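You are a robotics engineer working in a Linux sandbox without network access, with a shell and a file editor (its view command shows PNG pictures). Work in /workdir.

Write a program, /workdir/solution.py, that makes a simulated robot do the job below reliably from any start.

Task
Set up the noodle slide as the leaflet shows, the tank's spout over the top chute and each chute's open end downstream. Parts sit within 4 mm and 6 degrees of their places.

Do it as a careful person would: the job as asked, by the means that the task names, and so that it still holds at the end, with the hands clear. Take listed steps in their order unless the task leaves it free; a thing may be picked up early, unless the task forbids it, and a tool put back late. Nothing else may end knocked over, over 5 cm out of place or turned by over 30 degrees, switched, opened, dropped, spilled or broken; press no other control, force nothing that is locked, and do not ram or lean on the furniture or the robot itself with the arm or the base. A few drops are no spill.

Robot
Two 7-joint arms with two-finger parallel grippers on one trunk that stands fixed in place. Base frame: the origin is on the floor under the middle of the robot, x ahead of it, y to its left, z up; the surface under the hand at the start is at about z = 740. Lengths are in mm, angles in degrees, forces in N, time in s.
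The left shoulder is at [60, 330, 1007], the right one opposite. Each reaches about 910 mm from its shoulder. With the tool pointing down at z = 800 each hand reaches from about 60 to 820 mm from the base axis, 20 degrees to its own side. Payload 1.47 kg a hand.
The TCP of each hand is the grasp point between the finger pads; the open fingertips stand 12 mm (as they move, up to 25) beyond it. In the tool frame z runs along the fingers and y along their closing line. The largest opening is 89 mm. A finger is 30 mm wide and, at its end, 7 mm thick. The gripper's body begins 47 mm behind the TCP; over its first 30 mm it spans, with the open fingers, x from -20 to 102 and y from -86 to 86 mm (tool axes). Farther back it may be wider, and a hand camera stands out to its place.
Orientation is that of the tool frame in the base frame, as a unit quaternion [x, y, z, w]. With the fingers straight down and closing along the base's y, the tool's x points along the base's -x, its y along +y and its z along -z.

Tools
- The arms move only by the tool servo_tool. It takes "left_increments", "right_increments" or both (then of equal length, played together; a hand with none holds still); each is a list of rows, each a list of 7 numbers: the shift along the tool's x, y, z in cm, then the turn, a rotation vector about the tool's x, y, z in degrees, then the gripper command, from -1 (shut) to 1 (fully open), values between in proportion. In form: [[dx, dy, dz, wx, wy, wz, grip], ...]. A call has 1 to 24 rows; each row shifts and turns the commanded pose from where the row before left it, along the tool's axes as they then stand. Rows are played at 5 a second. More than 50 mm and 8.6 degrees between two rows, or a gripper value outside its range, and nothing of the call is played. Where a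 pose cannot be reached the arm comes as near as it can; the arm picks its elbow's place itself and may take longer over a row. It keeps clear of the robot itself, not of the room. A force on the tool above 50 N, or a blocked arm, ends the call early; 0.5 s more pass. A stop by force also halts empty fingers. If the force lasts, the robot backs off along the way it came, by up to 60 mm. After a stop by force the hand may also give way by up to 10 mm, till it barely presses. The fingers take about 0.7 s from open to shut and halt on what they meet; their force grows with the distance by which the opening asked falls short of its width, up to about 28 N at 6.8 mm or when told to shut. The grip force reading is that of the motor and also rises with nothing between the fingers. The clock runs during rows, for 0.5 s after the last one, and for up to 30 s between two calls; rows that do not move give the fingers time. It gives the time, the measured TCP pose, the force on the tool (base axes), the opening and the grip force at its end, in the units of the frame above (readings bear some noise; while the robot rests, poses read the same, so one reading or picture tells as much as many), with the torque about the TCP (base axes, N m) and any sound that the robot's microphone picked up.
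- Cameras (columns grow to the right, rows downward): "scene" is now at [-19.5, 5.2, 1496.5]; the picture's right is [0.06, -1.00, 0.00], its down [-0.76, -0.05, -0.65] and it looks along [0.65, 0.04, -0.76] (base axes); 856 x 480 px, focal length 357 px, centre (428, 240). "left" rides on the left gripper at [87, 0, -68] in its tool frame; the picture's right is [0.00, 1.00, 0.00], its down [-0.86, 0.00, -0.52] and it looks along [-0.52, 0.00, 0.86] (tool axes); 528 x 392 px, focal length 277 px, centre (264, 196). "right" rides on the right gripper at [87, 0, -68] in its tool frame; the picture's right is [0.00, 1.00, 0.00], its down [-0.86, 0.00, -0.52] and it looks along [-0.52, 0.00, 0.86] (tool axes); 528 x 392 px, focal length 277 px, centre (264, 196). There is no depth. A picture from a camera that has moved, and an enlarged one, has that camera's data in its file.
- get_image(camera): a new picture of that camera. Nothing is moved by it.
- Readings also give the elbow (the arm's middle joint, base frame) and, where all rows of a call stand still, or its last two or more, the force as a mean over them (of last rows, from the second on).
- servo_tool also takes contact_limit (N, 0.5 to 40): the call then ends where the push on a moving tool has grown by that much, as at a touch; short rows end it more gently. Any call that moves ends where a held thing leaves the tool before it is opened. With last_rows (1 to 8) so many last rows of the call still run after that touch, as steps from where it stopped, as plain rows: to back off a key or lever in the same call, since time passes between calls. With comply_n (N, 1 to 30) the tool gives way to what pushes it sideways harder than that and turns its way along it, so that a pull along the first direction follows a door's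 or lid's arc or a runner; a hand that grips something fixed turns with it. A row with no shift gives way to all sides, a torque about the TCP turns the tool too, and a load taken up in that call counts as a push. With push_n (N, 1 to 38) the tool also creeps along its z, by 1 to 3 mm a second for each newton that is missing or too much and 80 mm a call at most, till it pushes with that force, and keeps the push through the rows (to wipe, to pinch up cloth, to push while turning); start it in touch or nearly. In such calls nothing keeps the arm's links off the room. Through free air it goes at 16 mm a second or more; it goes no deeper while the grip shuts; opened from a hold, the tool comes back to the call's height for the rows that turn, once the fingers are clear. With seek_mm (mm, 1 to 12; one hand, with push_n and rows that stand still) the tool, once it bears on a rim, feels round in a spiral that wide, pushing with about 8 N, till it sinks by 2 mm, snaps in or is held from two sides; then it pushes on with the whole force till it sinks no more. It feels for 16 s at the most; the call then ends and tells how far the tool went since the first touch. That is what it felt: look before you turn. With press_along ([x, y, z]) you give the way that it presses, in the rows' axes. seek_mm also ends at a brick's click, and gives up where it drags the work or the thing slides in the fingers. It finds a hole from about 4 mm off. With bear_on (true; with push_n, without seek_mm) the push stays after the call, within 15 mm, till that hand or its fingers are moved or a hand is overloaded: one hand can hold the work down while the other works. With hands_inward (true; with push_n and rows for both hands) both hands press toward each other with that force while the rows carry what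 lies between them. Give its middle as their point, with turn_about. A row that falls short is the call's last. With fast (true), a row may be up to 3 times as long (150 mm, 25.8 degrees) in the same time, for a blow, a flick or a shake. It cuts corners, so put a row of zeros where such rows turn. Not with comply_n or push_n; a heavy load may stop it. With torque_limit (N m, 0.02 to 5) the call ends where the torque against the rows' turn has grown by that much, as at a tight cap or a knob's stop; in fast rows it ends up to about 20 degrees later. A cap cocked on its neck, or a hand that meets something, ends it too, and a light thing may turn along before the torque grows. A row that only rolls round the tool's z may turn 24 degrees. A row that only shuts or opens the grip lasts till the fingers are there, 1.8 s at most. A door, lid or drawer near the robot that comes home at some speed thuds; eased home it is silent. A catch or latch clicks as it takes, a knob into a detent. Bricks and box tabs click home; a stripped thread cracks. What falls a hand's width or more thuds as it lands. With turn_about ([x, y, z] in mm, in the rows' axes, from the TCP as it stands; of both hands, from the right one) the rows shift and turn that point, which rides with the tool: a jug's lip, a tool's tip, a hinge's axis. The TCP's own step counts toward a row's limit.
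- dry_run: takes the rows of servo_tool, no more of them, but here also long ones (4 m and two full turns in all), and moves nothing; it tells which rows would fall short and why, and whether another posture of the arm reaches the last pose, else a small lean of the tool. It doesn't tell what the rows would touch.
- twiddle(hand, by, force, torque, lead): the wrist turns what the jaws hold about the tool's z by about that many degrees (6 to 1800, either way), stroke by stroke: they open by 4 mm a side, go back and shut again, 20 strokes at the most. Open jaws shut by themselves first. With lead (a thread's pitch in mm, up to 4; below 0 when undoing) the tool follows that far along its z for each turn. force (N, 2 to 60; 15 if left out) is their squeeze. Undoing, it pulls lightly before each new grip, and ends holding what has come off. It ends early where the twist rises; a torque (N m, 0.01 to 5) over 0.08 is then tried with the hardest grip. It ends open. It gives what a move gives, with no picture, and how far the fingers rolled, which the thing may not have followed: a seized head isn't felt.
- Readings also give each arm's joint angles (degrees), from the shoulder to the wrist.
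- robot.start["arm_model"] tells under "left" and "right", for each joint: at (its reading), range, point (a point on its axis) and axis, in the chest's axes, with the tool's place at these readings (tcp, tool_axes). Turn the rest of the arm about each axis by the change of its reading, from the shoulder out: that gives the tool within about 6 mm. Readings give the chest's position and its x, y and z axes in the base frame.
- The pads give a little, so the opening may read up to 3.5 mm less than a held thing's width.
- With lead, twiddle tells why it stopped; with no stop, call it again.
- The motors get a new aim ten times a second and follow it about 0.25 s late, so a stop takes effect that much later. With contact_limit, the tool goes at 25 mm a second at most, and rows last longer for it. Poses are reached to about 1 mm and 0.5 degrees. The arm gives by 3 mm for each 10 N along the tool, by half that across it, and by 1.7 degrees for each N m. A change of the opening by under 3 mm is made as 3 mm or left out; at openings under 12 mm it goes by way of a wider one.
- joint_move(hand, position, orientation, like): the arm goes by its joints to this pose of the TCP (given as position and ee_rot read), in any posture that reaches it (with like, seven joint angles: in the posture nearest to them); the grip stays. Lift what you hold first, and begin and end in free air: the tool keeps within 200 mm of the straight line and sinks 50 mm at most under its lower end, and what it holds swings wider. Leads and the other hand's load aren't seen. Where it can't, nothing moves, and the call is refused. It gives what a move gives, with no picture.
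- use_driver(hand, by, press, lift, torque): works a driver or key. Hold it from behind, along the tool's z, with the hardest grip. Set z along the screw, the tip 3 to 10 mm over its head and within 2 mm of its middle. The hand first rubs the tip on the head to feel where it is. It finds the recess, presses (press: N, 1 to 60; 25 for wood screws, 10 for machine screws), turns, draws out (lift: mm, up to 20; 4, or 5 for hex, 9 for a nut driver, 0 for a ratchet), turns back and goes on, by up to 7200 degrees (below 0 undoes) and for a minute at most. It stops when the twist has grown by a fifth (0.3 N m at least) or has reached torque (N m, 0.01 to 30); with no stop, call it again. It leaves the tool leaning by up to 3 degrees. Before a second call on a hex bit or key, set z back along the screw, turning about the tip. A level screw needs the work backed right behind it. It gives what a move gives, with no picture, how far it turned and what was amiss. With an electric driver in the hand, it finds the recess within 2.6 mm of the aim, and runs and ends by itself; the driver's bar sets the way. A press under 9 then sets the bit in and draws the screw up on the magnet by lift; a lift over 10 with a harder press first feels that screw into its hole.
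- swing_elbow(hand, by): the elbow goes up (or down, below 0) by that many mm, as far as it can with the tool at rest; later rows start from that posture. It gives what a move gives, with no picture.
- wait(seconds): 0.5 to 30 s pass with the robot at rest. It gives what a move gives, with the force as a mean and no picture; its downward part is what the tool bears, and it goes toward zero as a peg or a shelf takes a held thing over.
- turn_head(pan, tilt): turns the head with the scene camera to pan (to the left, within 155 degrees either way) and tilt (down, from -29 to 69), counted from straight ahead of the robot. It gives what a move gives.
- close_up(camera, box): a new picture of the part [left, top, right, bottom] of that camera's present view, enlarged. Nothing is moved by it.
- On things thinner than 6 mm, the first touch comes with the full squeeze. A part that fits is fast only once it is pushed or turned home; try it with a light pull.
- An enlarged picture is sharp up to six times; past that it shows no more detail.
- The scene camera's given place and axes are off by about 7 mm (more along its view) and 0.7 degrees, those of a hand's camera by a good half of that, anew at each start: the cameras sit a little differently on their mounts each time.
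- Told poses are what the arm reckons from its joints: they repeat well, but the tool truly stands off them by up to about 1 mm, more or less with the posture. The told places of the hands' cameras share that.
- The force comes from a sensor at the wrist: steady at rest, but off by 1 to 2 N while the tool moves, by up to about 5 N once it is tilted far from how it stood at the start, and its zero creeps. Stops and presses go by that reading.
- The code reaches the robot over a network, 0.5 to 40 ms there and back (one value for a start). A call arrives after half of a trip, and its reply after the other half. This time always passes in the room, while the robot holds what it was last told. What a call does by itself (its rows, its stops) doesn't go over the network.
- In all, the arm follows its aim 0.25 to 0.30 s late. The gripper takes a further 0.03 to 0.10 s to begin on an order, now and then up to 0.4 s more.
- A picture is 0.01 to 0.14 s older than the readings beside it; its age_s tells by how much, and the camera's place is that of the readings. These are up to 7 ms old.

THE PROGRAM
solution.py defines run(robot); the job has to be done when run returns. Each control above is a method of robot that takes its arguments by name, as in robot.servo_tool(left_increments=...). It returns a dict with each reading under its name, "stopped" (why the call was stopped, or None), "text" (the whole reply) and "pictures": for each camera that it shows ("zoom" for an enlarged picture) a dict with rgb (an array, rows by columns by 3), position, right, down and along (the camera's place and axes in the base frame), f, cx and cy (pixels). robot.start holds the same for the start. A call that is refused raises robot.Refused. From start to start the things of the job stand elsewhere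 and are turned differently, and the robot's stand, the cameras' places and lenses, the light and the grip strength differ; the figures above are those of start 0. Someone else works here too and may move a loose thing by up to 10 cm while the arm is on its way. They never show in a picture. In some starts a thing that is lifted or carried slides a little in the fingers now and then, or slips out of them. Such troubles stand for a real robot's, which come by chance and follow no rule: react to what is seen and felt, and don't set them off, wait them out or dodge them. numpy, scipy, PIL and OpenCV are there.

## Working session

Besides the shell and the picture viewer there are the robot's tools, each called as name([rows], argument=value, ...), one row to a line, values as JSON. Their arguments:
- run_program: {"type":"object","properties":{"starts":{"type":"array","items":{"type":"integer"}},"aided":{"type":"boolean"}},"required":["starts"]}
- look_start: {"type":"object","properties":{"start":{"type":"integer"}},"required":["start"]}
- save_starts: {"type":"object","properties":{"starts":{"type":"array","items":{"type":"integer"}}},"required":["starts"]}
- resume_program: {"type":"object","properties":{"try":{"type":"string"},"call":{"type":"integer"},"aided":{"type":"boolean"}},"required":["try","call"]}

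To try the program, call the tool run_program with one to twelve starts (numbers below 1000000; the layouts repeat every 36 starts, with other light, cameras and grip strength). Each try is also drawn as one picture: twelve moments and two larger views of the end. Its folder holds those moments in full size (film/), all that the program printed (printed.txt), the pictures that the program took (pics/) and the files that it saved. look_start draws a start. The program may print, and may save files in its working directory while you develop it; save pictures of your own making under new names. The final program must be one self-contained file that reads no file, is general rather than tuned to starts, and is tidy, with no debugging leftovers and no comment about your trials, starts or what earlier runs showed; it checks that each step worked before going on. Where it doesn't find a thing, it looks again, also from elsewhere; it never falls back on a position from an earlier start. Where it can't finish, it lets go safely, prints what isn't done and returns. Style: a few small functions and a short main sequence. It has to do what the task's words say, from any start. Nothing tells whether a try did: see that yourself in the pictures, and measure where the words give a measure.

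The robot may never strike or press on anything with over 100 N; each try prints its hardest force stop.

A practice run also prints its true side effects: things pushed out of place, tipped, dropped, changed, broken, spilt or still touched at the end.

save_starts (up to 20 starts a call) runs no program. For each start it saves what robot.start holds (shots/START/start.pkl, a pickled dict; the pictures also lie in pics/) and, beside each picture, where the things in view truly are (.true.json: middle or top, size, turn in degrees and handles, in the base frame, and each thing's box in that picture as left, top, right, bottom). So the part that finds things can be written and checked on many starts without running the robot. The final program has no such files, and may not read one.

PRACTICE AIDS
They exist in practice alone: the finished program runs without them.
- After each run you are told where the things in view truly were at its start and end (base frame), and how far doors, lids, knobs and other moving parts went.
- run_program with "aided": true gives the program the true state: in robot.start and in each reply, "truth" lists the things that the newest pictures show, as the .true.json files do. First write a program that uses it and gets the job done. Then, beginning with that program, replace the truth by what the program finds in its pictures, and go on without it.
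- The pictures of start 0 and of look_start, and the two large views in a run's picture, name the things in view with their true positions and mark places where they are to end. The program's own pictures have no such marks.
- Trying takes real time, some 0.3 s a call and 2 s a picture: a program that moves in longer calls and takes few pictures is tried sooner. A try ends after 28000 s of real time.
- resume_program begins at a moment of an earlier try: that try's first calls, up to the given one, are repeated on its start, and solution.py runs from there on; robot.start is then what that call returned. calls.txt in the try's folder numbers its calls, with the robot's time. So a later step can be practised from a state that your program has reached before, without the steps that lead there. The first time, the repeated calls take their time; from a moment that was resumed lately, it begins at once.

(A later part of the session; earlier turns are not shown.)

```bash
cd /workdir/dev; cat p2_vision.py p5_bench.py
```

```text
# ---------------------------------------------------------------- pictures

class View:
    """One picture, its camera's pose and the spheres of the robot that may stand in its way."""

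    def __init__(self, picture, camera, balls=np.zeros((0, 4))):
        self.camera, self.balls = camera, balls
        self.focal, self.centre = picture["f"], np.array([picture["cx"], picture["cy"]]) - 0.5
        self.told = frame(picture["position"])
        self.told[:3, :3] = Rotation.from_matrix(np.c_[picture["right"], picture["down"], picture["along"]]).as_matrix()
        rgb = picture["rgb"].astype(np.float32)
        self.rgb = cv2.GaussianBlur(rgb * camera.gains ** (1 - (rgb / 255) ** 2), (0, 0), 0.8)
        self.shift = np.eye(4)
        self.size = np.array(self.rgb.shape[1::-1])
        self.light = 1.0  # less where the hand shades the thing of interest

    @cached_property
    def likeness(self):
        return colour_likeness(self.rgb, self.light)

    @property
    def pose(self):
        return self.shift @ self.told @ self.camera.error

    def project(self, points, pose=None):
        pose = self.pose if pose is None else pose
        local = (points - pose[:3, 3].astype(points.dtype)) @ pose[:3, :3].astype(points.dtype)
        return local[..., :2] * (self.focal / np.maximum(local[..., 2:], 1)) + self.centre.astype(points.dtype)

    def pixels(self, points):
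        """The row and column of each point, and whether it lies in the picture."""
        uv = self.project(points)
        inside = (uv[..., 0] > 3) & (uv[..., 1] > 3) & (uv[..., 0] < self.size[0] - 4) & (uv[..., 1] < self.size[1] - 4)
        uv = ((uv + 0.5) * inside[..., None]).astype(np.int32)
        return uv[..., 1], uv[..., 0], inside

    def without(self, things):
        """The same picture with the colours of these things dimmed, so that they are not found again."""
        view, mask = copy(self), np.ones(self.rgb.shape[:2], np.float32)
        for thing in things:
            outline = np.clip(self.project(apply(thing.pose, thing.kind.skin)), -3000, 3000)
            cv2.fillConvexPoly(mask, cv2.convexHull(np.int32(outline + 0.5)), 0.2)
        view.likeness = self.likeness * mask
        return view

    def shows(self, points, room):
        """Which points lie in the picture with neither a thing nor the robot before them."""
        eye, shown = self.pose[:3, 3], self.pixels(points)[2]
        if shown.any():
            points, balls = points[shown], self.balls[norm(self.balls[:, :3] - eye, axis=1) > self.balls[:, 3] + 15]
            to_ball = balls[:, None, :3] - points
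            along = (to_ball * unit(eye - points)).sum(2)
            behind_robot = ((along > 0) & ((to_ball ** 2).sum(2) - along ** 2 < balls[:, 3:] ** 2)).any(0)
            shown[shown] = ~behind_robot & ~room.hides(points, eye)
        return shown


@dataclass(eq=False)
class Camera:
    name: str
    slack: tuple  # how far one of its pictures may be shifted and turned from where it is told to be
    gains: np.ndarray = field(default_factory=lambda: np.ones(3, np.float32))
    error: np.ndarray = field(default_factory=lambda: np.eye(4))

    def balance(self, picture):
        """Sets the colour gains so that the table is grey."""
        view = View(picture, self)
        table = np.array(list(product(range(350, 900, 10), range(-600, 700, 10), [TABLE])))
        rows, columns, inside = view.pixels(table)
        colours = view.rgb[rows[inside], columns[inside]] + 1
        grey = colours[(colours.max(1) < 1.5 * colours.min(1)) & (colours.mean(1) > 25) & (colours.mean(1) < 140)]
        if len(grey) > 100:
            self.gains = self.gains / np.median(grey / grey.mean(1, keepdims=True), axis=0)


def colour_likeness(rgb, light):
    """For each of the COLOURS, how well each pixel fits it, from 0 to 1."""
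    logs = np.log(rgb + 4)
    features = logs[..., 0] - logs[..., 1], logs[..., 2] - logs[..., 1], np.log(rgb.mean(2) + 4)
    maps = []
    for red, blue, (dimmest, brightest) in COLOURS.values():
        ranges = red, blue, np.log([dimmest * light + 4, brightest + 4]).tolist()
        miss = sum(np.maximum(np.maximum(low - f, f - high), 0) / slack
                   for f, (low, high), slack in zip(features, ranges, (0.12, 0.2, 0.5)))
        maps.append(np.maximum(1 - miss, 0))
    return np.array(maps)


# ---------------------------------------------------------------- finding things

def grid(half_x, half_y, step, at=(0, 0, 0)):
    xs, ys = (np.arange(-(half // step), half // step + 1) * step for half in (half_x, half_y))
    return np.array(list(product(xs, ys, [0])), np.float32) + np.float32(at)


def thinned(rows, count):
    return rows[np.linspace(0, len(rows) - 1, min(count, len(rows))).astype(int)].astype(np.float32)


def colour_score(view, marks, shifts):
    """For each shift of the spots, the share of those facing the camera that have their colour."""
    rows, columns, inside = view.pixels(marks[:, :3] + shifts[:, None])
    seen = inside & (unit(view.pose[:3, 3] - shifts) @ marks[:, 3:6].T > 0.2)
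    hits = view.likeness[marks[:, 6].astype(int), rows, columns] * seen
    return hits.sum(1) / np.maximum(seen.sum(1), max(len(marks) / 10, 3))


def edge_score(view, edges, shifts, gap):
    """For each shift of the edges, how much their two sides differ as they should."""
    (r0, c0, seen), (r1, c1, also) = (view.pixels(edges[:, :3] + s * edges[:, 6:9] + shifts[:, None])
                                      for s in (gap, -gap))
    step = ((view.rgb[r0, c0] - view.rgb[r1, c1]) * edges[:, 9:]).sum(2)
    seen &= also
    return (np.clip(step / 30, -0.5, 1) * seen).sum(1) / np.maximum(seen.sum(1), len(edges) * 0.6 + 0.1)


def rough_scores(view, kind, turn, shifts, gap, spot_count=40):
    """For each shift of the turned thing, how well its colours and, if those fit, its edges do."""
    eye = apply(inv(turn), view.pose[:3, 3] - shifts.mean(0))
    edges = kind.outline(eye, fine=False)
    edges = thinned(moved([edges[~kind.room.hides(edges[:, :3], eye)]], turn, 2), 24 if gap > 4 else 70)
    scores = colour_score(view, thinned(moved([kind.spots], turn, 1), spot_count), shifts) / 2
    scores[scores > 0.22] += edge_score(view, edges, shifts[scores > 0.22], gap)
    return scores


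def guesses(view, kind, turns, shifts, count, known=(), gap=5):
    """The poses, each one of the turns at one of the shifts, that fit the picture best; no two alike."""
    span = 1 + int(min(2 * kind.radius, 60) * view.focal / (view.pose[2, 3] - TABLE))
    coloured = cv2.dilate(view.likeness[np.bincount(kind.spots[:, 6].astype(int)).argmax()], np.ones((span, span)))
    rows, columns, inside = view.pixels(shifts + np.float32(Thing(kind, turns[0]).middle))
    shifts, found = shifts[inside & (coloured[rows, columns] > 0.5)], [np.zeros((0, 5))]
    for number, turn in enumerate(turns if len(shifts) else []):
        scores = rough_scores(view, kind, turn, shifts, gap, 12 if len(shifts) * len(turns) > 50000 else 40)
        found.append(np.c_[scores, shifts, np.full(len(shifts), number)][scores > 0.55])
    found, ways, room, chosen = np.vstack(found), np.array([turn[:3, :3] for turn in turns]), Room(known), []
    while len(found) and len(chosen) < count:
        best = found[found[:, 0].argmax()]
        pose = frame(best[1:4]) @ turns[int(best[4])]
        if view.shows(apply(pose, kind.edges[:, :3]), room).mean() > 0.4:
            chosen.append(pose)
        turned = abs(ways - pose[:3, :3]).max((1, 2))[found[:, 4].astype(int)] > 0.7
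        found = found[turned | (norm(found[:, 1:4] - best[1:4], axis=1) > max(20, kind.radius / 3))]
    return chosen


@dataclass
class Match:
    """The edges of a thing that one picture shows, and where it shows them."""
    view: View
    thing: Thing
    edges: np.ndarray
    found: np.ndarray = None
    at: np.ndarray = None
    normals: np.ndarray = None
    scale: np.ndarray = None
    fits: np.ndarray = None

    def search(self, pose, camera_pose, reach):
        """Looks across each edge, as far as reach (mm), for the steepest step of its colour mix."""
        view, points = self.view, apply(pose, self.edges[:, :3])
        uv = view.project(points, camera_pose)
        along, inward = (view.project(points + self.edges[:, i:i + 3] @ pose[:3, :3].T, camera_pose) - uv
                         for i in (3, 6))
        normals = unit(along[:, ::-1] * (-1, 1))
        self.normals = normals * np.sign((normals * inward).sum(1, keepdims=True))
        self.scale = view.focal / norm(points - camera_pose[:3, 3], axis=1)
        span = max(reach * np.median(self.scale), 2)
        offsets = np.arange(-span - 1.5, span + 1.6, 0.5)
        tracks = [np.float32((uv + aside * along)[:, None] + offsets[:, None] * self.normals[:, None])
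                  for aside in (-1.2, 0, 1.2)]
        colours = np.mean([cv2.remap(view.rgb, track, None, cv2.INTER_LINEAR, borderMode=cv2.BORDER_REPLICATE)
                           for track in tracks], axis=0)
        profile = (colours * self.edges[:, None, 9:]).sum(2)
        slope = profile[:, 4:] - profile[:, :-4]
        before, here, after = slope[:, :-2], slope[:, 1:-1], slope[:, 2:]
        peaks = np.sqrt(np.maximum(here, 0)) * (here >= before) * (here > after) * np.exp(-(offsets[3:-3] / span) ** 2)
        k = np.arange(len(uv)), peaks.argmax(1)
        fine = 0.25 * (before[k] - after[k]) / np.minimum(before[k] - 2 * here[k] + after[k], -1e-6)
        self.found = (peaks[k] > 0) & (here[k] > 3 + colours.mean((1, 2)) / 40)
        self.at = uv + (offsets[3:-3][k[1]] + np.clip(fine, -0.5, 0.5))[:, None] * self.normals

    def misses(self, pose, camera_pose, glare):
        """In pixels; bright parts look larger than they are by the glare."""
        off = self.view.project(apply(pose, self.edges[:, :3]), camera_pose) - self.at
        return (off * self.normals).sum(1) - glare * np.sign(self.edges[:, 9:].sum(1).round(1))


def matches_for(views, thing, others):
    room, matches = Room([thing, *others]), []
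    for view in views:
        edges = thing.kind.outline(apply(inv(thing.pose), view.pose[:3, 3]))
        edges = edges[view.shows(apply(thing.pose, edges[:, :3]), room)]
        if len(edges) >= 6:
            matches.append(Match(view, thing, edges))
    return matches


def solve(matches, place, freedom, reaches):
    """Fits numbers x, each free by about its freedom; place(x, match) gives the thing's and the camera's pose."""
    freedom = np.r_[freedom, 0.4]
    x, free = np.zeros(len(freedom)), np.flatnonzero(freedom)

    def misses(y):
        return np.concatenate([m.misses(*place(y, m), y[-1]) for m in matches])

    for reach in reaches:
        for match in matches:
            match.search(*place(x, match), reach)
        found, scale = (np.concatenate([getattr(m, name) for m in matches]) for name in ("found", "scale"))
        miss = misses(x)
        slopes = np.array([(misses(x + 0.01 * np.eye(len(x))[i]) - miss) / 0.01 for i in free]).T
        noise, step = np.hypot(0.6, 0.2 * scale), np.zeros(len(free))
        for _ in range(4):
            outlier = (miss + slopes @ step) / np.maximum(reach * scale / 3, noise)
            weight = found / noise ** 2 / (1 + outlier ** 2) ** 2
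            step = -np.linalg.solve(slopes.T @ (slopes * weight[:, None]) + np.diag(freedom[free] ** -2.0),
                                    slopes.T @ (weight * miss) + x[free] / freedom[free] ** 2)
        x[free] += step
    for m in matches:
        m.fits = m.found & (abs(m.misses(*place(x, m), x[-1])) < 0.6 + 0.6 * m.scale)
    return x[:-1]


def refit(views, thing, others, freedom, reaches=(10, 6, 3, 2, 1.2), axes=None, anchors=()):
    """The thing fitted to its edges, with how well the pictures bear it out.

    It may shift along and turn about the given axes: by default the base's, through its middle.
    The anchors are things that stand firm and by which the pictures are set right."""
    middle = frame(thing.middle)
    axes = middle if axes is None else axes
    own, local, back = matches_for(views, thing, others), inv(axes) @ thing.pose, inv(middle)
    if not own:
        return Thing(thing.kind, thing.pose, shift=np.eye(4))
    firm = [m for anchor in anchors
            for m in matches_for(views, anchor, [t for t in (thing, *others) if t is not anchor])]
    cameras = list(dict.fromkeys(view.camera for view in views))

    def shift(x, camera):
        return middle @ nudge(x[6 + 6 * cameras.index(camera):][:6]) @ back

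    def fitted_pose(x):
        return shift(x, cameras[0]) @ axes @ nudge(x[:6]) @ local

    def place(x, match):
        pose = fitted_pose(x) if match.thing is thing else match.thing.pose
        return pose, shift(x, match.view.camera) @ match.view.pose

    loose = bool(firm) or len({m.view.camera for m in own}) > 1
    x = solve(own + firm, place, np.r_[freedom, np.ravel([camera.slack for camera in cameras]) * loose], reaches)
    fits = np.concatenate([m.fits for m in own])
    fitted = Thing(thing.kind, fitted_pose(x), fits.mean(), len(fits), shift=shift(x, cameras[0]))
    fitted.colours = colours_seen(views, fitted, others)
    return fitted


def track(views, thing, *terms, **options):
    """As refit; but a chute looks much the same when shifted lengthwise, so one that fits poorly is tried all along."""
    seen = refit(views, thing, *terms, **options)
    if thing.kind not in CHUTES or seen.likeness > 0.8:
        return seen
    starts = (Thing(thing.kind, thing.pose @ frame((shift, 0, 0))) for shift in range(-104, 105, 8))
    best = max((refit(views, start, *terms, **options) for start in starts), key=lambda fit: fit.likeness)
    return best if best.likeness > max(seen.likeness + 0.15, 0.75) else seen


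def colours_seen(views, thing, others):
    """For each of the thing's colours that is in sight, how well its spots have it."""
    marks, room, seen = moved([thing.kind.spots], thing.pose, 1), Room([thing, *others]), {}
    for view in views:
        rows, columns, _ = view.pixels(marks[:, :3])
        facing = (marks[:, 3:6] * unit(view.pose[:3, 3] - marks[:, :3])).sum(1) > 0.25
        for i in np.flatnonzero(view.shows(marks[:, :3], room) & facing):
            seen.setdefault(marks[i, 6], []).append(view.likeness[int(marks[i, 6]), rows[i], columns[i]])
    return [np.mean(values) for values in seen.values() if len(values) > 2]


# ---------------------------------------------------------------- knowing the table

FIXTURES = [BOARD, LEAFLET, RACK, TIN]
SEARCH_ORDER = [*FIXTURES, *CHUTES, PAIL, STRAINER, CUP, *list(POSTS.values())[::-1], TANK, LID]
LOOKOUTS = [("right", 750, -280), ("right", 680, -500), ("left", 720, 480), ("right", 470, -380), ("left", 450, 520),
            ("left", 750, 100), ("right", 400, 0)]


def overlaps(thing, others):
    return np.mean(Room(others).distance(apply(thing.pose, thing.kind.spots[:, :3]), table=False) < 2) > 0.4


def resting(thing, shift):
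    """The freedom of a thing that rests and may be off sideways by about that much."""
    if tilt(thing.pose) > 4:
        return shift, shift, 2, 2, 2, shift / 2
    return shift, shift, 0.5, 0, 0, shift / 2 * bool(thing.kind.period)


def lying(kind, pitch=0, roll=0, spin=0):
    """The pose of a leaning part that touches the level z = 0, with its middle over the origin."""
    lean = frame(pitch=pitch, roll=roll) @ frame((0, 0, -kind.height / 2), spin)
    return raised(lean, -apply(lean, kind.skin)[:, 2].min())


def tumbles(kind):
    """The ways in which a dropped part may stand, lean or lie on a level; each with all its turns about the upright."""
    if kind in TOPPLED:
        leans, step = product([0], (85, 115, 148, 180, -148, -115, -85), [0]), 5
    elif kind in CHUTES:
        leans, step = product((0, -10, 10), (0, -20, 20), [0]), 5
    elif kind in POSTS.values():
        leans, step = product((0, 15, 40, 60, 72, 82, 90, 98, 108, 120), [0], [0]), 6
    else:
        leans, step = product((0, 10, 24, 88), [0], range(0, kind.period or 1, 45)), 15
    for pitch, roll, spin in leans:
        lean = lying(kind, pitch, roll, spin)
        yield [frame(yaw=yaw) @ lean for yaw in range(0, 360 if pitch or kind.period else 1, step)]


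def misplacement(thing, pose):
    """How far, in mm and in degrees, the thing is from that pose."""
    axes = (2, 0) if thing.kind.period else (2,)
    return (norm(thing.middle - Thing(thing.kind, pose).middle),
            max(angle_between(thing.pose[:3, axis], pose[:3, axis]) for axis in axes))


def fit_hand_cameras(views, start):
    """The board, fitted from this pose on together with the error of each hand's camera."""
    def place(x, match):
        own = x[6:15] if match.view.camera.name == "left" else x[15:24]
        return start @ nudge(x[:6]), frame(own[6:]) @ match.view.told @ nudge(own[:6])

    matches = matches_for(views, Thing(BOARD, start), [])
    freedom = (15, 15, 0, 0, 0, 2, *(4, 4, 4, 0.4, 0.4, 0.4, 0.7, 0.7, 0.7) * 2)
    x = solve(matches, place, freedom, (25, 16, 10, 6, 3, 2, 1.2))
    board = Thing(BOARD, start @ nudge(x[:6]), np.mean([m.fits.mean() for m in matches]))
    return board, {"left": nudge(x[6:12]), "right": nudge(x[15:21])}


class Bench:
    """The robot, and what it knows of the things on the table."""

    def __init__(self, robot):
        self.robot, self.things, self.failures = robot, [], []
        self.arms = {side: Arm(robot, side) for side in ("left", "right")}
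        self.camera = Camera("scene", (0.7, 0.7, 0.5, 0, 0, 0.1))
        self.camera.balance(robot.start["pictures"]["scene"])
        self.overview = None
        self.ground = []  # points where things have stood, so there is table between them

    def all(self, kind):
        return [thing for thing in self.things if thing.kind is kind]

    def others(self, thing):
        return [other for other in self.things if other is not thing]

    @property
    def board(self):
        return self.all(BOARD)[0]

    def missing(self, kind):
        known = sum(kind in (thing.kind, thing.kind.upright) for thing in self.things)
        return max(sum(place.kind is kind for place in PLACES), 1) - known

    def occupant(self, place):
        """The part that sits in this place, if any."""
        for thing, board in product(self.all(place.kind), self.all(BOARD)):
            shift, turn = misplacement(thing, board.pose @ place.pose)
            if shift < 3.3 and turn < 4:
                return thing
        return None

    def seat(self, place):
        """The place's pose, following the parts that it rests on."""
        pose = self.board.pose @ place.pose
        for support in filter(self.occupant, place.on):
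            top = (0, 0, support.kind.height)
            off = apply(self.occupant(support).pose, top) - apply(self.board.pose @ support.pose, top)
            pose = frame(off * (1, 1, 0) / len(place.on)) @ pose
        return pose

    def anchors(self, thing):
        """The board and the posts in it, by which a picture of this thing can be set right."""
        posts = [self.occupant(place) for place in PLACES if place.kind in POSTS.values()]
        near = [post for post in posts if post and post is not thing and norm(post.middle - thing.middle) < 160]
        return [self.board, *near]

    def close_up(self, point, zoom=1000):
        """A part of the scene camera's view, with zoom as its focal length."""
        half = self.overview.size / 2 * self.overview.focal / zoom
        centre = np.clip(self.overview.project(np.array(point, float)), half, self.overview.size - half)
        reply = self.robot.close_up(camera="scene", box=np.r_[centre - half, centre + half].astype(int).tolist())
        return View(reply["pictures"]["zoom"], self.camera, np.vstack([arm.shadow() for arm in self.arms.values()]))

    def tiles(self):
        return [self.close_up((x, y, z)) for (x, z), y in product(((430, TABLE), (780, 840)), (-390, 60, 510))]

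    def park(self):
        for arm in self.arms.values():
            arm.park(Room(self.things))

    def lookouts(self):
        """Pictures by the hands' cameras, one place after another."""
        for side, x, y in LOOKOUTS:
            arm = self.use(self.arms[side])
            pose = arm.facing(np.array((x, y, TABLE)), pitch=25) @ frame((130, 0, -290))
            with suppress(Trouble):
                yield arm.look_from(pose, Room(self.things))

    def use(self, arm):
        """Gets the other arm out of the way, and this one out of an awkward posture."""
        for other in self.arms.values():
            if other is not arm or arm.awkward:
                other.park(Room(self.things))
        return arm

    def find_board(self):
        """The board as the head's camera shows it."""
        loose, turns = (20, 20, 10, 1, 1, 5), [frame(yaw=yaw) for yaw in range(0, 360, 4)]
        for view in chain([self.overview], self.lookouts()):
            for pose in guesses(view, BOARD, turns, grid(300, 500, 8, (600, 60, TABLE)), 4):
                seen = refit([view], Thing(BOARD, pose), [], loose)
                seen = refit([self.close_up(seen.middle, 1300)], seen, [], loose)
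                if seen.support > 0.65:
                    return seen
        raise Trouble("the board is not to be found")

    def calibrate_hands(self):
        """Learns where the board is and how the hands' cameras sit on their mounts by turning each over it."""
        board, room = self.board, Room(self.things)
        views = [self.use(arm).look_from(arm.facing(board.middle + (-20, 30 * arm.sign, 0), yaw * arm.sign), room)
                 for arm in self.arms.values() for yaw in (110, 0, -110)]
        trials = (fit_hand_cameras(views, frame(shift) @ board.pose) for shift in grid(45, 45, 15))
        best = max(trials, key=lambda trial: trial[0].support)[0]
        seen, errors = fit_hand_cameras(views, best.pose)
        if seen.support < 0.6:
            raise Trouble("the hands' cameras do not show the board where the head's camera does")
        board.pose = seen.pose
        for side, arm in self.arms.items():
            arm.camera.error = errors[side]

    def get_ready(self):
        """Clears the view, finds the board and sets the three cameras right by it."""
        for arm in self.arms.values():
            arm.unfold()
        self.robot.turn_head(pan=0, tilt=50)
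        self.overview = View(self.robot.get_image(camera="scene")["pictures"]["scene"], self.camera)
        seen = self.find_board()
        self.things = [Thing(BOARD, frame((*seen.pose[:2, 3], TABLE), heading(seen.pose[:3, 0])))]
        self.search(LEAFLET, [self.overview], [self.overview])
        self.calibrate_hands()
        self.camera.error = inv(self.overview.told) @ self.board.pose @ inv(seen.pose) @ self.overview.told
        self.things = [self.board]

    def footholds(self, step):
        """Free points all over the table; on the board and in the rack where they lie over those."""
        points = grid(420, 760, step, (650, 60, TABLE))
        for thing in self.things:
            near = np.flatnonzero(abs(points[:, :2] - thing.pose[:2, 3]).max(1) < thing.kind.radius)
            inside = near[Room([thing]).distance(points[near] * (1, 1, 0) + (0, 0, TABLE + 22), table=False) < 4]
            if thing.kind in (BOARD, RACK):
                points[inside, 2] += BOARD_TOP if thing.kind is BOARD else 6
            else:
                points = np.delete(points, inside, axis=0)
        return points

    def standing(self, kind, views):
        """Guesses for a thing that stands upright."""
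        turns = [frame(yaw=yaw) for yaw in range(0, kind.period or 1, 6)]
        step, gap = (4, 3) if kind.radius < 50 else (6, 5)
        footholds, count = self.footholds(step), 8 if kind.period else 5
        for view in views:
            for pose in guesses(view, kind, turns, footholds, count, self.things, gap):
                if kind in CHUTES:
                    fine = [frame(yaw=heading(pose[:3, 0]) + yaw + flip)
                            for yaw in range(-6, 7, 2) for flip in (0, 180)]
                    yield from guesses(view, kind, fine, np.float32(apply(pose, grid(45, 7.5, 2.5))), 2, gap=2.5)
                else:
                    yield pose

    def fallen(self, kind, views):
        """Guesses for a part that has come down on the table, the board or the rack."""
        tops = [apply(thing.pose, grid(*thing.kind.solids[0].half[:2], 5, (0, 0, thing.kind.height)))
                for thing in self.all(BOARD) + self.all(RACK)]
        levels = np.float32(np.vstack([grid(330, 720, 5, (560, 60, TABLE)), *tops]))
        views = [view.without(self.all(LEAFLET)) for view in views]
        poses = [pose for view, turns in product(views, tumbles(kind))
                 for pose in guesses(view, kind, turns, levels, 3, self.things, 3)]

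        def agreement(pose):
            return sum(rough_scores(view, kind, frame(-pose[:3, 3]) @ pose, pose[None, :3, 3], 3)[0] for view in views)

        poses = {pose.round(1).tobytes(): pose for pose in poses if not overlaps(Thing(kind, pose), self.things)}
        return sorted(poses.values(), key=agreement)[-20:]

    def search(self, kind, views, fresh, fallen=False):
        """Looks for missing things of this kind in the fresh pictures, and judges them by all."""
        freedom = (8, 8, 6, 6, 6, 6) if fallen else (8, 8, 0.3, 0, 0, 5 * bool(kind.period))
        reaches = (12, 8, 4, 2, 1.2) if fallen else (8, 4, 2, 1.2)
        least = 0.33 if fallen or kind in FIXTURES else 0.7 if kind in CHUTES else 0.45
        models = [kind, *(model for model in TOPPLED if fallen and model.upright is kind)]
        alike = [*CHUTES, *TOPPLED] if kind in CHUTES else [kind]
        while self.missing(kind):
            known = [thing for thing in self.things if thing.kind in alike]
            dimmed = {view: view.without(known) if known else view for view in views}
            hunches = [Thing(model, pose) for model in models
                       for pose in (self.fallen if fallen else self.standing)(model, [dimmed[view] for view in fresh])]
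            hunches += [Thing(kind, board.pose @ place.pose) for board, place in product(self.all(BOARD), PLACES)
                        if place.kind is kind]
            found = [refit(list(dimmed.values()), thing, self.things, freedom, reaches)
                     for thing in hunches if not overlaps(thing, self.things)]
            best = max((thing for thing in found if not overlaps(thing, self.things)),
                       key=lambda t: t.certainty, default=None)
            if best is None or best.certainty < least:
                return
            self.things.append(best)

    def check(self, views):
        """Forgets the things that are no longer where they were; one that bears another is judged by that."""
        places = {self.occupant(place): place for place in PLACES}
        for thing in sorted(self.things, key=lambda thing: -thing.pose[2, 3]):
            if any(places.get(thing) in place.on for part, place in places.items() if part in self.things):
                continue
            seen = track(views, thing, self.others(thing), resting(thing, 4), (5, 3, 2, 1.2))
            if seen.in_sight >= 40 and seen.likeness < 0.25:
                self.things.remove(thing)
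            elif seen.certainty > 0.5 and norm(seen.middle - thing.middle) > 3.5:
                thing.pose = seen.pose

    def survey(self, views=()):
        """Brings the knowledge of the table up to date, looking from further places while a part is missing."""
        self.park()
        tiles = self.tiles()
        views = [*tiles, *views]
        self.check(tiles)
        for fresh in chain([views[:]], ([view] for view in self.lookouts())):
            views += [view for view in fresh if view not in views]
            for kind in filter(self.missing, SEARCH_ORDER):
                self.search(kind, views, fresh)
            if not any(self.missing(kind) for kind in SEARCH_ORDER if kind is not TIN):
                break
        for kind in SEARCH_ORDER[len(FIXTURES):]:
            self.search(kind, views, views, fallen=True)
        if not self.all(BOARD):
            raise Trouble("the board is not to be found")
        self.ground += [thing.pose[:2, 3] for thing in self.things]
```

```bash
cd /workdir/dev; cat p1_shapes.py; ls; ls ../runs | tail -30
```

```text
"""Sets up the bamboo noodle slide as its leaflet shows.

Every thing has a small model: solids, sharp edges and coloured spots. The models are found in
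the pictures, kept clear of while moving, and measured in the fingers before they are set down.
Lengths are in mm and angles in degrees; a pose is a 4 x 4 matrix in the base frame.
"""
from contextlib import suppress
from copy import copy
from dataclasses import dataclass, field
from functools import cached_property
from itertools import chain, islice, pairwise, product

import cv2
import numpy as np
from numpy.linalg import inv, norm
from scipy.spatial.transform import Rotation

TABLE = 740.0


# ---------------------------------------------------------------- poses

def frame(at=(0, 0, 0), yaw=0, pitch=0, roll=0):
    pose = np.eye(4)
    for axis, angle in ((2, yaw), (1, pitch), (0, roll)):
        if angle:
            pose[:3, :3] = pose[:3, :3] @ cv2.Rodrigues(np.eye(3)[axis] * np.radians(angle))[0]
    pose[:3, 3] = at
    return pose


def nudge(six):
    """The pose made of a shift and a rotation vector."""
    pose = frame(six[:3])
    pose[:3, :3] = cv2.Rodrigues(np.radians(np.asarray(six[3:], float)))[0]
    return pose


def as_six(pose):
    return np.r_[pose[:3, 3], Rotation.from_matrix(pose[:3, :3]).as_rotvec(degrees=True)]


def apply(pose, points):
    return np.asarray(points, float) @ pose[:3, :3].T + pose[:3, 3]


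def apply_all(poses, points):
    return np.asarray(points) @ poses[:, :3, :3].transpose(0, 2, 1) + poses[:, None, :3, 3]


def unit(vectors):
    return vectors / (norm(vectors, axis=-1, keepdims=True) + 1e-9)


def raised(pose, by):
    return frame((0, 0, by)) @ pose


def heading(vector):
    return np.degrees(np.arctan2(vector[1], vector[0]))


def wrap(angle):
    return (angle + 180) % 360 - 180


def angle_between(a, b):
    return np.degrees(np.arccos(np.clip(a @ b / norm(a) / norm(b), -1, 1)))


def tilt(pose):
    return angle_between(pose[:3, 2], np.eye(3)[2])


# ---------------------------------------------------------------- solids

@dataclass
class Solid:
    """A box with these half sizes or, if round, a tube: (outer radius, bore radius, half height)."""
    pose: np.ndarray
    half: tuple
    round: bool = False

    def skin(self):
        """Points all over the surface."""
        a, b, h = self.half
        steps = [np.linspace(-s, s, 2 + int(s / 7)) for s in (a, b, h)]
        if self.round:
            around = np.linspace(0, 2 * np.pi, 8 + int(a / 3), endpoint=False)
            rings = [(a, z) for z in steps[2]] + [(r, -h) for r in np.arange(b, a, 15)]
            return apply(self.pose, [(r * np.cos(t), r * np.sin(t), z) for r, z in rings for t in around])
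        grid = np.array(list(product(*steps)))
        return apply(self.pose, grid[(abs(grid) > np.array(self.half) - 0.01).any(1)])


def tube(radius, low, high, bore=0):
    return Solid(frame((0, 0, (low + high) / 2)), (radius, bore, (high - low) / 2), True)


def box(length, width, low, high, x=0, base=np.eye(4)):
    return Solid(base @ frame((x, 0, (low + high) / 2)), (length / 2, width / 2, (high - low) / 2))


class Room:
    """The solids of some things, for asking what is near and what is hidden."""

    def __init__(self, things):
        placed = [(thing.pose @ s.pose, s) for thing in things for s in thing.kind.solids]
        self.into = np.array([inv(pose) for pose, _ in placed], np.float32).reshape(-1, 4, 4)
        self.half = np.array([s.half for _, s in placed], np.float32).reshape(-1, 1, 3)
        self.round = np.array([s.round for _, s in placed], bool).reshape(-1, 1)

    def local(self, points):
        points = np.asarray(points, np.float32).reshape(-1, 3)
        return points @ self.into[:, :3, :3].transpose(0, 2, 1) + self.into[:, None, :3, 3]

    def distance(self, points, table=True):
        """From each point to the nearest solid or the table; below zero inside."""
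        p, half = self.local(points), self.half
        rho = np.hypot(p[..., 0], p[..., 1])
        x = np.where(self.round, rho, abs(p[..., 0])) - half[..., 0]
        y = np.where(self.round, np.where(half[..., 1] > 0, half[..., 1] - rho, -99), abs(p[..., 1]) - half[..., 1])
        z = abs(p[..., 2]) - half[..., 2]
        outside = np.sqrt(sum(np.maximum(d, 0) ** 2 for d in (x, y, z)))
        nearest = (outside + np.minimum(np.maximum(np.maximum(x, y), z), 0)).min(0, initial=999)
        return np.minimum(nearest, np.asarray(points)[..., 2].ravel() - TABLE) if table else nearest

    def hides(self, points, eye):
        """Which points a solid hides from the eye."""
        p = self.local(points).astype(float)
        way = self.local(eye) - p + 1e-6
        way /= norm(way, axis=2, keepdims=True)
        ends = np.sort([(s * (self.half - 0.7) - p) / way for s in (-1, 1)], axis=0)

        def through_circle(radius):
            a, b = (way[..., :2] ** 2).sum(2) + 1e-12, (way[..., :2] * p[..., :2]).sum(2)
            root = np.sqrt(np.maximum(b * b - a * ((p[..., :2] ** 2).sum(2) - radius ** 2), 0))
            return np.array([(-b - root) / a, (-b + root) / a])

        side = np.where(self.round, through_circle(self.half[..., 0] - 0.7),
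                        [ends[0, ..., :2].max(2), ends[1, ..., :2].min(2)])
        enter = np.maximum(np.maximum(side[0], ends[0, ..., 2]), 0)
        leave = np.minimum(np.minimum(side[1], ends[1, ..., 2]), norm(np.asarray(points) - eye, axis=1))
        bore = through_circle(self.half[..., 1] * self.round)
        hollow = np.maximum(np.minimum(leave, bore[1]) - np.maximum(enter, bore[0]), 0)
        return (leave - enter - hollow > 1.5).any(0)


# ---------------------------------------------------------------- what the things look like

# A colour's ranges of log(red / green), log(blue / green) and brightness.
COLOURS = {
    "green": ((-0.7, -0.15), (-1.5, -0.4), (15, 140)),
    "white": ((-0.08, 0.06), (-0.24, 0.06), (135, 255)),
    "wood": ((0.06, 0.32), (-0.42, -0.1), (90, 245)),
    "yellow": ((0.02, 0.26), (-1.4, -0.42), (55, 230)),
    "red": ((0.6, 2.5), (-1.0, 0.1), (20, 170)),
    "blue": ((-1.5, 0.22), (0.17, 1.8), (3, 110)),
    "dark": ((-0.3, 0.6), (-1.1, 0.1), (0, 34)),
}
# Mixes of red, green and blue that are higher on the inner side of an edge.
BRIGHT, CREAM = np.array([0.33, 0.33, 0.33]), np.array([0.2, 0.1, 0.7])
GREEN, RED, YELLOW = np.array([-0.8, 1.4, -0.6]), np.array([1.0, -1.0, 0]), np.array([0.3, 0.7, -1.0])
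STRAW, WARM, ROSY = np.array([0.2, 1.0, -0.7]), np.array([1.0, 0, -0.7]), np.array([1.2, -0.9, 0])


def circle(radius, z, mix, inward=(-1, 0), at=(0, 0), n=24):
    """Edge rows (point, tangent, way to the inner side, mix); inward is (radial, axial)."""
    angle = (np.arange(n) + 0.5) * 2 * np.pi / n
    out, up = np.c_[np.cos(angle), np.sin(angle), np.zeros(n)], np.eye(3)[2]
    return np.c_[(*at, z) + radius * out, np.cross(up, out), inward[0] * out + inward[1] * up, np.tile(mix, (n, 1))]


def line(start, end, inward, mix, n=12):
    along = np.subtract(end, start, dtype=float)
    points = start + along * (np.arange(n)[:, None] + 0.5) / n
    return np.c_[points, np.tile([*along / norm(along), *inward, *mix], (n, 1))]


def rectangle(length, width, z, mix, n=12):
    a, b = length / 2, width / 2
    return [edge for s in (-1, 1) for edge in (line((-a, s * b, z), (a, s * b, z), (0, -s, 0), mix, n),
                                               line((s * a, -b, z), (s * a, b, z), (-s, 0, 0), mix, n))]


def spots(colour, points, normals=(0, 0, 1)):
    """Spot rows (point, normal, colour's number)."""
    points = np.array(points, float)
    return np.c_[points, np.broadcast_to(normals, points.shape), np.full(len(points), list(COLOURS).index(colour))]


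def ring(colour, radius, z, at=(0, 0), n=8):
    return spots(colour, circle(radius, z, BRIGHT, at=at, n=n)[:, :3])


def belt(colour, radius, heights, n=10):
    rows = np.vstack([circle(radius, z, BRIGHT, n=n) for z in heights])
    return spots(colour, rows[:, :3], -rows[:, 6:9])


def moved(rows, pose, vectors):
    """Rows whose point and following vectors are carried by a pose."""
    rows = np.vstack(rows)
    rows[:, :3] = apply(pose, rows[:, :3])
    for i in range(3, 3 + 3 * vectors, 3):
        rows[:, i:i + 3] = rows[:, i:i + 3] @ pose[:3, :3].T
    return rows


@dataclass(eq=False)
class Kind:
    """A thing's model; its origin is the middle of its foot."""
    name: str
    solids: list
    spots: list
    edges: list  # the plain ones, by which it is looked for
    fine_edges: list = field(default_factory=list)
    rods: list = field(default_factory=list)  # round rods: the radius, and edge rows along the middle
    period: float = 0  # the turn after which it looks the same; 0 if round
    rounded: bool = False  # its edges show only against what lies behind them
    grazing: float = 0.12  # the sine of the flattest angle at which an edge shows
    upright: "Kind" = None  # if it is a model of a part seen from below, that part's own

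    def __post_init__(self):
        self.spots, self.edges = np.vstack(self.spots), np.vstack(self.edges)
        self.skin = np.vstack([solid.skin() for solid in self.solids])
        self.height = self.skin[:, 2].max()
        self.radius = norm(self.skin[:, :2], axis=1).max()

    @cached_property
    def room(self):
        return Room([Thing(self, np.eye(4))])

    def outline(self, eye, fine=True):
        """The edges that this eye sees at a fair angle, with both sides of each rod."""
        edges = [self.edges, *self.fine_edges * fine]
        for (radius, rows), side in product(self.rods, (-1, 1)):
            if fine or radius > 4:
                middle, along = rows[:, :3], rows[:, 3:6]
                across = np.cross(along, eye - middle)
                near = np.minimum(radius / (norm(across, axis=1, keepdims=True) + 1e-9), 1)
                out = np.cross(unit(across), along) * near + side * unit(across) * np.sqrt(1 - near ** 2)
                edges.append(np.c_[middle + radius * out, along, -out, rows[:, 9:]])
        edges = np.vstack(edges)
        sight = unit(edges[:, :3] - eye)
        fair = abs((np.cross(edges[:, 3:6], edges[:, 6:9]) * sight).sum(1)) > self.grazing
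        if self.upright:
            fair &= self.room.distance(edges[:, :3], table=False) < 5
        return edges[fair & ((sight * edges[:, 6:9]).sum(1) < 0) if self.rounded else fair]


def rod(radius, start, end, mix, n=12):
    return radius, line(start, end, (0, 0, 0), mix, n)


PEG = 10.0


def post_kind(name, length, band):
    marks = [ring("white", 8, length), belt("white", 5, [length + 3], 6), belt(band, 12, [length - 12], 24),
             belt("green", 12, np.r_[length - 4.5, length - 20, np.linspace(30, length - 32, 4)])]
    fine = [circle(12, z, GREEN, (0, way), n=n)
            for z, way, n in ((0.5, 1, 36), (length - 15.4, -1, 24), (length - 8, 1, 24))]
    rods = [rod(12, (0, 0, 0), (0, 0, length - 18), GREEN, 8 + length // 12),
            (0.9, circle(12, length / 2 + 0.4, CREAM))]
    return Kind(name, [tube(12, 0, length), tube(5, length, length + PEG)], marks,
                [circle(12, length, CREAM)], fine, rods)


RIM = frame((0, 0, 44.6), pitch=4)  # of a chute's trough; it falls toward the open end, +x


def chute_kind(name, length, foot):
    end = length / 2
    arc = moved([circle(22, 0, CREAM, n=24)], frame((end, 0, 0), pitch=90), 2)
    edges = [line((-end + 2, -16, 0), (-end + 2, 16, 0), (1, 0, 0), BRIGHT, 8),
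             line((-end + 6.2, -15, 0), (-end + 6.2, 15, 0), (-1, 0, 0), BRIGHT, 8)]
    for s in (-1, 1):
        edges += [line((-end, s * 22, 0), (end, s * 22, 0), (0, -s, 0), CREAM, 24),
                  line((end, s * 19, 0), (end, s * 21, 0), (-1, 0, 0), CREAM, 2),
                  line((-end, s * 19, 0), (-end, s * 21, 0), (1, 0, 0), CREAM, 2)]
    inner = [line((-end + 10, s * 18, 0), (end, s * 18, 0), (0, s, 0), BRIGHT, 12) for s in (-1, 1)]
    soles = [line((x - 10, y, 0), (x + 10, y, 0), (0, 0, 1), RED, 8) for x in (-foot, foot) for y in (-18, 18)]
    soles += [line((x + dx, -16, 0), (x + dx, 16, 0), (0, 0, 1), RED, 5) for x in (-foot, foot) for dx in (-12, 12)]
    marks = [spots("white", list(product(np.linspace(-end + 4, end - 22, 7), (-19.5, 19.5), [0])))]
    solids = [box(length, 44, -12, 0, base=RIM), box(length, 30, -21, -12, base=RIM)]
    return Kind(name, solids + [box(24, 36, 0, 25, x) for x in (-foot, foot)], [moved(marks, RIM, 1)],
                [moved(edges, RIM, 2)], [moved([*inner, arc[arc[:, 2] < -6]], RIM, 2), *soles], period=360)


def toppled_kind(name, length, foot, upright):
    """A chute that lies on its side or its rim, and shows its green back and its feet."""
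    end, back = length / 2, moved([circle(22, 0, GREEN, (0, 1))], frame(pitch=90), 2)
    back = back[back[:, 2] < 0]
    edges = [moved([back], frame(yaw=yaw) @ frame((-end, 0, 0)), 2) for yaw in (0, 180)]
    edges += [line((-end, y, 0), (end, y, 0), (0, 0, -1), GREEN, 16) for y in (-22, 22)]
    marks = [spots("green", back[::2, :3] + (x, 0, 0), unit(back[::2, :3])) for x in np.linspace(15 - end, end - 15, 6)]
    edges = [moved(edges, RIM, 2)]
    for x, a, b in product((-foot, foot), (-1, 1), (-1, 1)):
        corner = (x + 12 * a, 18 * b, 0)
        edges += [line(corner, (*corner[:2], 18), (-0.7 * a, -0.7 * b, 0), ROSY, 5),
                  line(corner, (x, 18 * b, 0), (0, -0.7 * b, 0.7), ROSY, 3),
                  line(corner, (x + 12 * a, 0, 0), (-0.7 * a, 0, 0.7), ROSY, 4)]
    solids = [box(length, 44 * np.cos(a), -22 * np.sin(a), 0, base=RIM) for a in np.radians((15, 35, 55, 75))]
    axis = moved([line((-end, 0, 0), (end, 0, 0), (0, 0, 0), GREEN, 16)], RIM, 2)
    return Kind(name, solids + upright.solids[2:], [moved(marks, RIM, 1)], edges, rods=[(22, axis)],
                period=360, grazing=0.55, upright=upright)


def tank_kind():
    """The spout is toward +x."""
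    spout = Solid(frame((42, 0, 26.1), pitch=96), (4.5, 0, 18), True)
    marks = [ring("white", 24, 70), belt("green", 26, (8, 35, 60)),
             spots("yellow", [(x, 0, 34 - x / 10) for x in range(34, 60, 3)])]
    return Kind("tank", [tube(26, 0, 70), spout], marks, [circle(26, 70, CREAM)],
                [circle(26, 0, GREEN, (0, 1)), circle(22, 70, CREAM, (1, 0))],
                [rod(26, (0, 0, 0), (0, 0, 70), GREEN, 10), rod(4.5, (34, 0, 27), (60, 0, 24.2), YELLOW)], 360)


HOLES = [("black", -150, 62), ("red", -60, 62), ("red", 80, 62), ("yellow", 135, 53), ("yellow", 135, -17),
         ("white", 110, -62), ("white", -30, -62)]
BOARD_TOP = 24.0
PAIL_RING, CUP_RINGS = (-118, -48), [(-18, 2), (56, 2)]


def board_kind():
    mixes = {"black": -BRIGHT, "red": RED, "yellow": YELLOW, "white": CREAM}
    marks = [spots("wood", list(product(np.linspace(-178, 178, 5), (-102, 98), [BOARD_TOP])))]
    marks += [ring(c.replace("black", "dark"), 15, BOARD_TOP, at, 4) for c, *at in HOLES]
    rings = [circle(17.5, BOARD_TOP, mixes[c], at=at) for c, *at in HOLES]
    rings += [circle(12.6, BOARD_TOP, BRIGHT, (1, 0), at) for c, *at in HOLES if c in ("yellow", "white")]
    rods = [(2.55, circle(r, BOARD_TOP + 1.8, -BRIGHT, at=at, n=int(r)))
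            for r, at in [(51.1, PAIL_RING), *product([26.4], CUP_RINGS)]]
    return Kind("board", [box(380, 220, 0, BOARD_TOP)], marks,
                rectangle(380, 220, BOARD_TOP, BRIGHT, 30), rings, rods, 360)


def leaflet_kind():
    """It leans back, toward +x, on its stand."""
    sheet = frame((76, 0, 134), pitch=-60)
    margin = [(x, y, 0) for x, y in product(np.linspace(-146, 146, 5), np.linspace(-206, 206, 6))
              if abs(x) > 140 or abs(y) > 200]
    return Kind("leaflet", [box(304, 422, -15, 0, base=sheet), box(110, 422, 0, 60, 110)],
                [moved([spots("white", margin)], sheet, 1)],
                [moved(rectangle(304, 422, 0, CREAM, 20), sheet, 2)], period=360)


BOARD, LEAFLET, TANK = board_kind(), leaflet_kind(), tank_kind()
RACK = Kind("rack", [box(200, 100, 0, 28)],
            [spots("white", list(product(np.linspace(-94, 94, 5), (-45, 0, 45), [28])))],
            rectangle(200, 100, 28, CREAM), period=180)
TIN = Kind("tin", [tube(58, 0, 140)], [ring("wood", 45, 140), belt("blue", 58, (20, 100))],
           [circle(58, 140, BRIGHT, n=36)])
PAIL = Kind("pail", [tube(50, 0, 45, 44.7), tube(45, 0, 5)], [ring("white", 47.4, 45, n=16)],
            [circle(50, 45, CREAM, n=36), circle(44.7, 45, CREAM, (1, 0), n=36)])
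STRAINER = Kind("strainer", [tube(55, 26, 38, 38), tube(42, 8, 26, 36), tube(30, 0, 8)], [ring("yellow", 47, 40, n=16)],
                [circle(55, 38, STRAW, n=48), circle(39.5, 40, STRAW, (1, 0), n=24)],
                [circle(55, 27.5, STRAW, (0, 1), n=48)], rounded=True)
CUP = Kind("cup", [tube(27.5, 25, 50, 25), tube(24.5, 0, 25)], [ring("blue", 26.5, 50), belt("blue", 26, (22, 38))],
           [circle(25.2, 50, WARM, n=36)])
LID = Kind("lid", [tube(27, 7, 12), tube(21, 0, 7), tube(8, 12, 28)],
           [ring("wood", 22, 12, n=12), belt("dark", 8, [18])],
           [circle(26.8, 11.8, ROSY, n=36), circle(26.8, 7.3, ROSY, (0, 1), n=36)],
           [circle(8, 12, -BRIGHT, (0, 1), n=16)], rounded=True)
POSTS = {"white": post_kind("short post", 78, "white"), "yellow": post_kind("medium post", 122, "yellow"),
         "red": post_kind("long post", 166, "red"), "black": post_kind("longest post", 208, "dark")}
CHUTES = LONG_CHUTE, SHORT_CHUTE = chute_kind("long chute", 250, 70), chute_kind("short chute", 160, 35)
TOPPLED = [toppled_kind("toppled long chute", 250, 70, LONG_CHUTE),
           toppled_kind("toppled short chute", 160, 35, SHORT_CHUTE)]


@dataclass(eq=False)
class Thing:
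    kind: Kind
    pose: np.ndarray
    support: float = 0.0  # the share of its edges in sight that were found
    in_sight: int = 0  # how many of its edges were in sight
    colours: list = field(default_factory=list)
    shift: np.ndarray = None  # from where the first picture's camera was thought to be to where it was

    @property
    def middle(self):
        return apply(self.pose, (0, 0, self.kind.height / 2))

    @property
    def likeness(self):
        """From 0 to 1; how well what was in sight fits."""
        return self.support * (0.6 + 0.4 * min(np.mean(self.colours or [1]) / 0.6, 1))

    def beats(self, other, margin):
        """Whether this fit is the better one, and not only because less of it is in sight."""
        return self.likeness > other.likeness + margin and self.support * self.in_sight > other.support * other.in_sight

    @property
    def certainty(self):
        """From 0 to 1; high only if the edges and all colours were seen."""
        unseen = len(set(self.kind.spots[:, 6])) - len(self.colours)
        colours = np.minimum(np.array(self.colours) / 0.7, 1)
        return self.support * min(self.in_sight / 24, 1) * colours.prod() * 0.4 ** unseen
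D.npy
b80.pkl
bak23
bak_final
base0.py
cal0.npy
clean_v17.py
clean_v21.py
cx.sh
devlog.py
drophook.py
drops.py
e.py
ed.py
ex1.py
ex2.py
ex3.py
ex4.py
ex5.py
fv.py
g1.py
g2.py
g3.py
g4.py
g5.py
g6.py
handshot.py
kin0.py
mk.sh
mont.py
moved.py
o1.txt
o2.txt
ov.py
p1_shapes.py
p2_vision.py
p3_arm.py
p4_plan.py
p5_bench.py
p6_job.py
pecks.py
q1.py
resumehook.py
rh.py
s1.py
s2.py
s3.py
s4.py
s5.py
s6.py
slides.py
st.py
sx.sh
t1.py
t10.py
t11.py
t12.py
t13.py
t14.py
t15.py
t16.py
t17.py
t18.py
t19.py
t2.py
t20.py
t21.py
t22.py
t23.py
t24.py
t25.py
t26.py
t27.py
t28.py
t29.py
t3.py
t30.py
t31.py
t32.py
t33.py
t34.py
t35.py
t4.py
t40.py
t41.py
t42.py
t43.py
t44.py
t45.py
t46.py
t46old.py
t5.py
t6.py
t7.py
t8.py
t9.py
things0.pkl
things1.pkl
things2.pkl
things3.pkl
things4.pkl
things5.pkl
things6.pkl
things7.pkl
things8.pkl
things9.pkl
tl.py
tr.sh
vis0.py
wr.npy
019_start21
019_start24
019_start57
019_start73
019_start74
019_start76
019_start79
019_start80
020_start0
021_start25
021_start26
021_start27
021_start28
021_start29
022_start26
022_start28
023_start24
023_start26
023_start28
023_start62
023_start74
024_start24
025_start24
026_start80
027_start37
027_start38
027_start40
027_start43
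027_start44
027_start47
```

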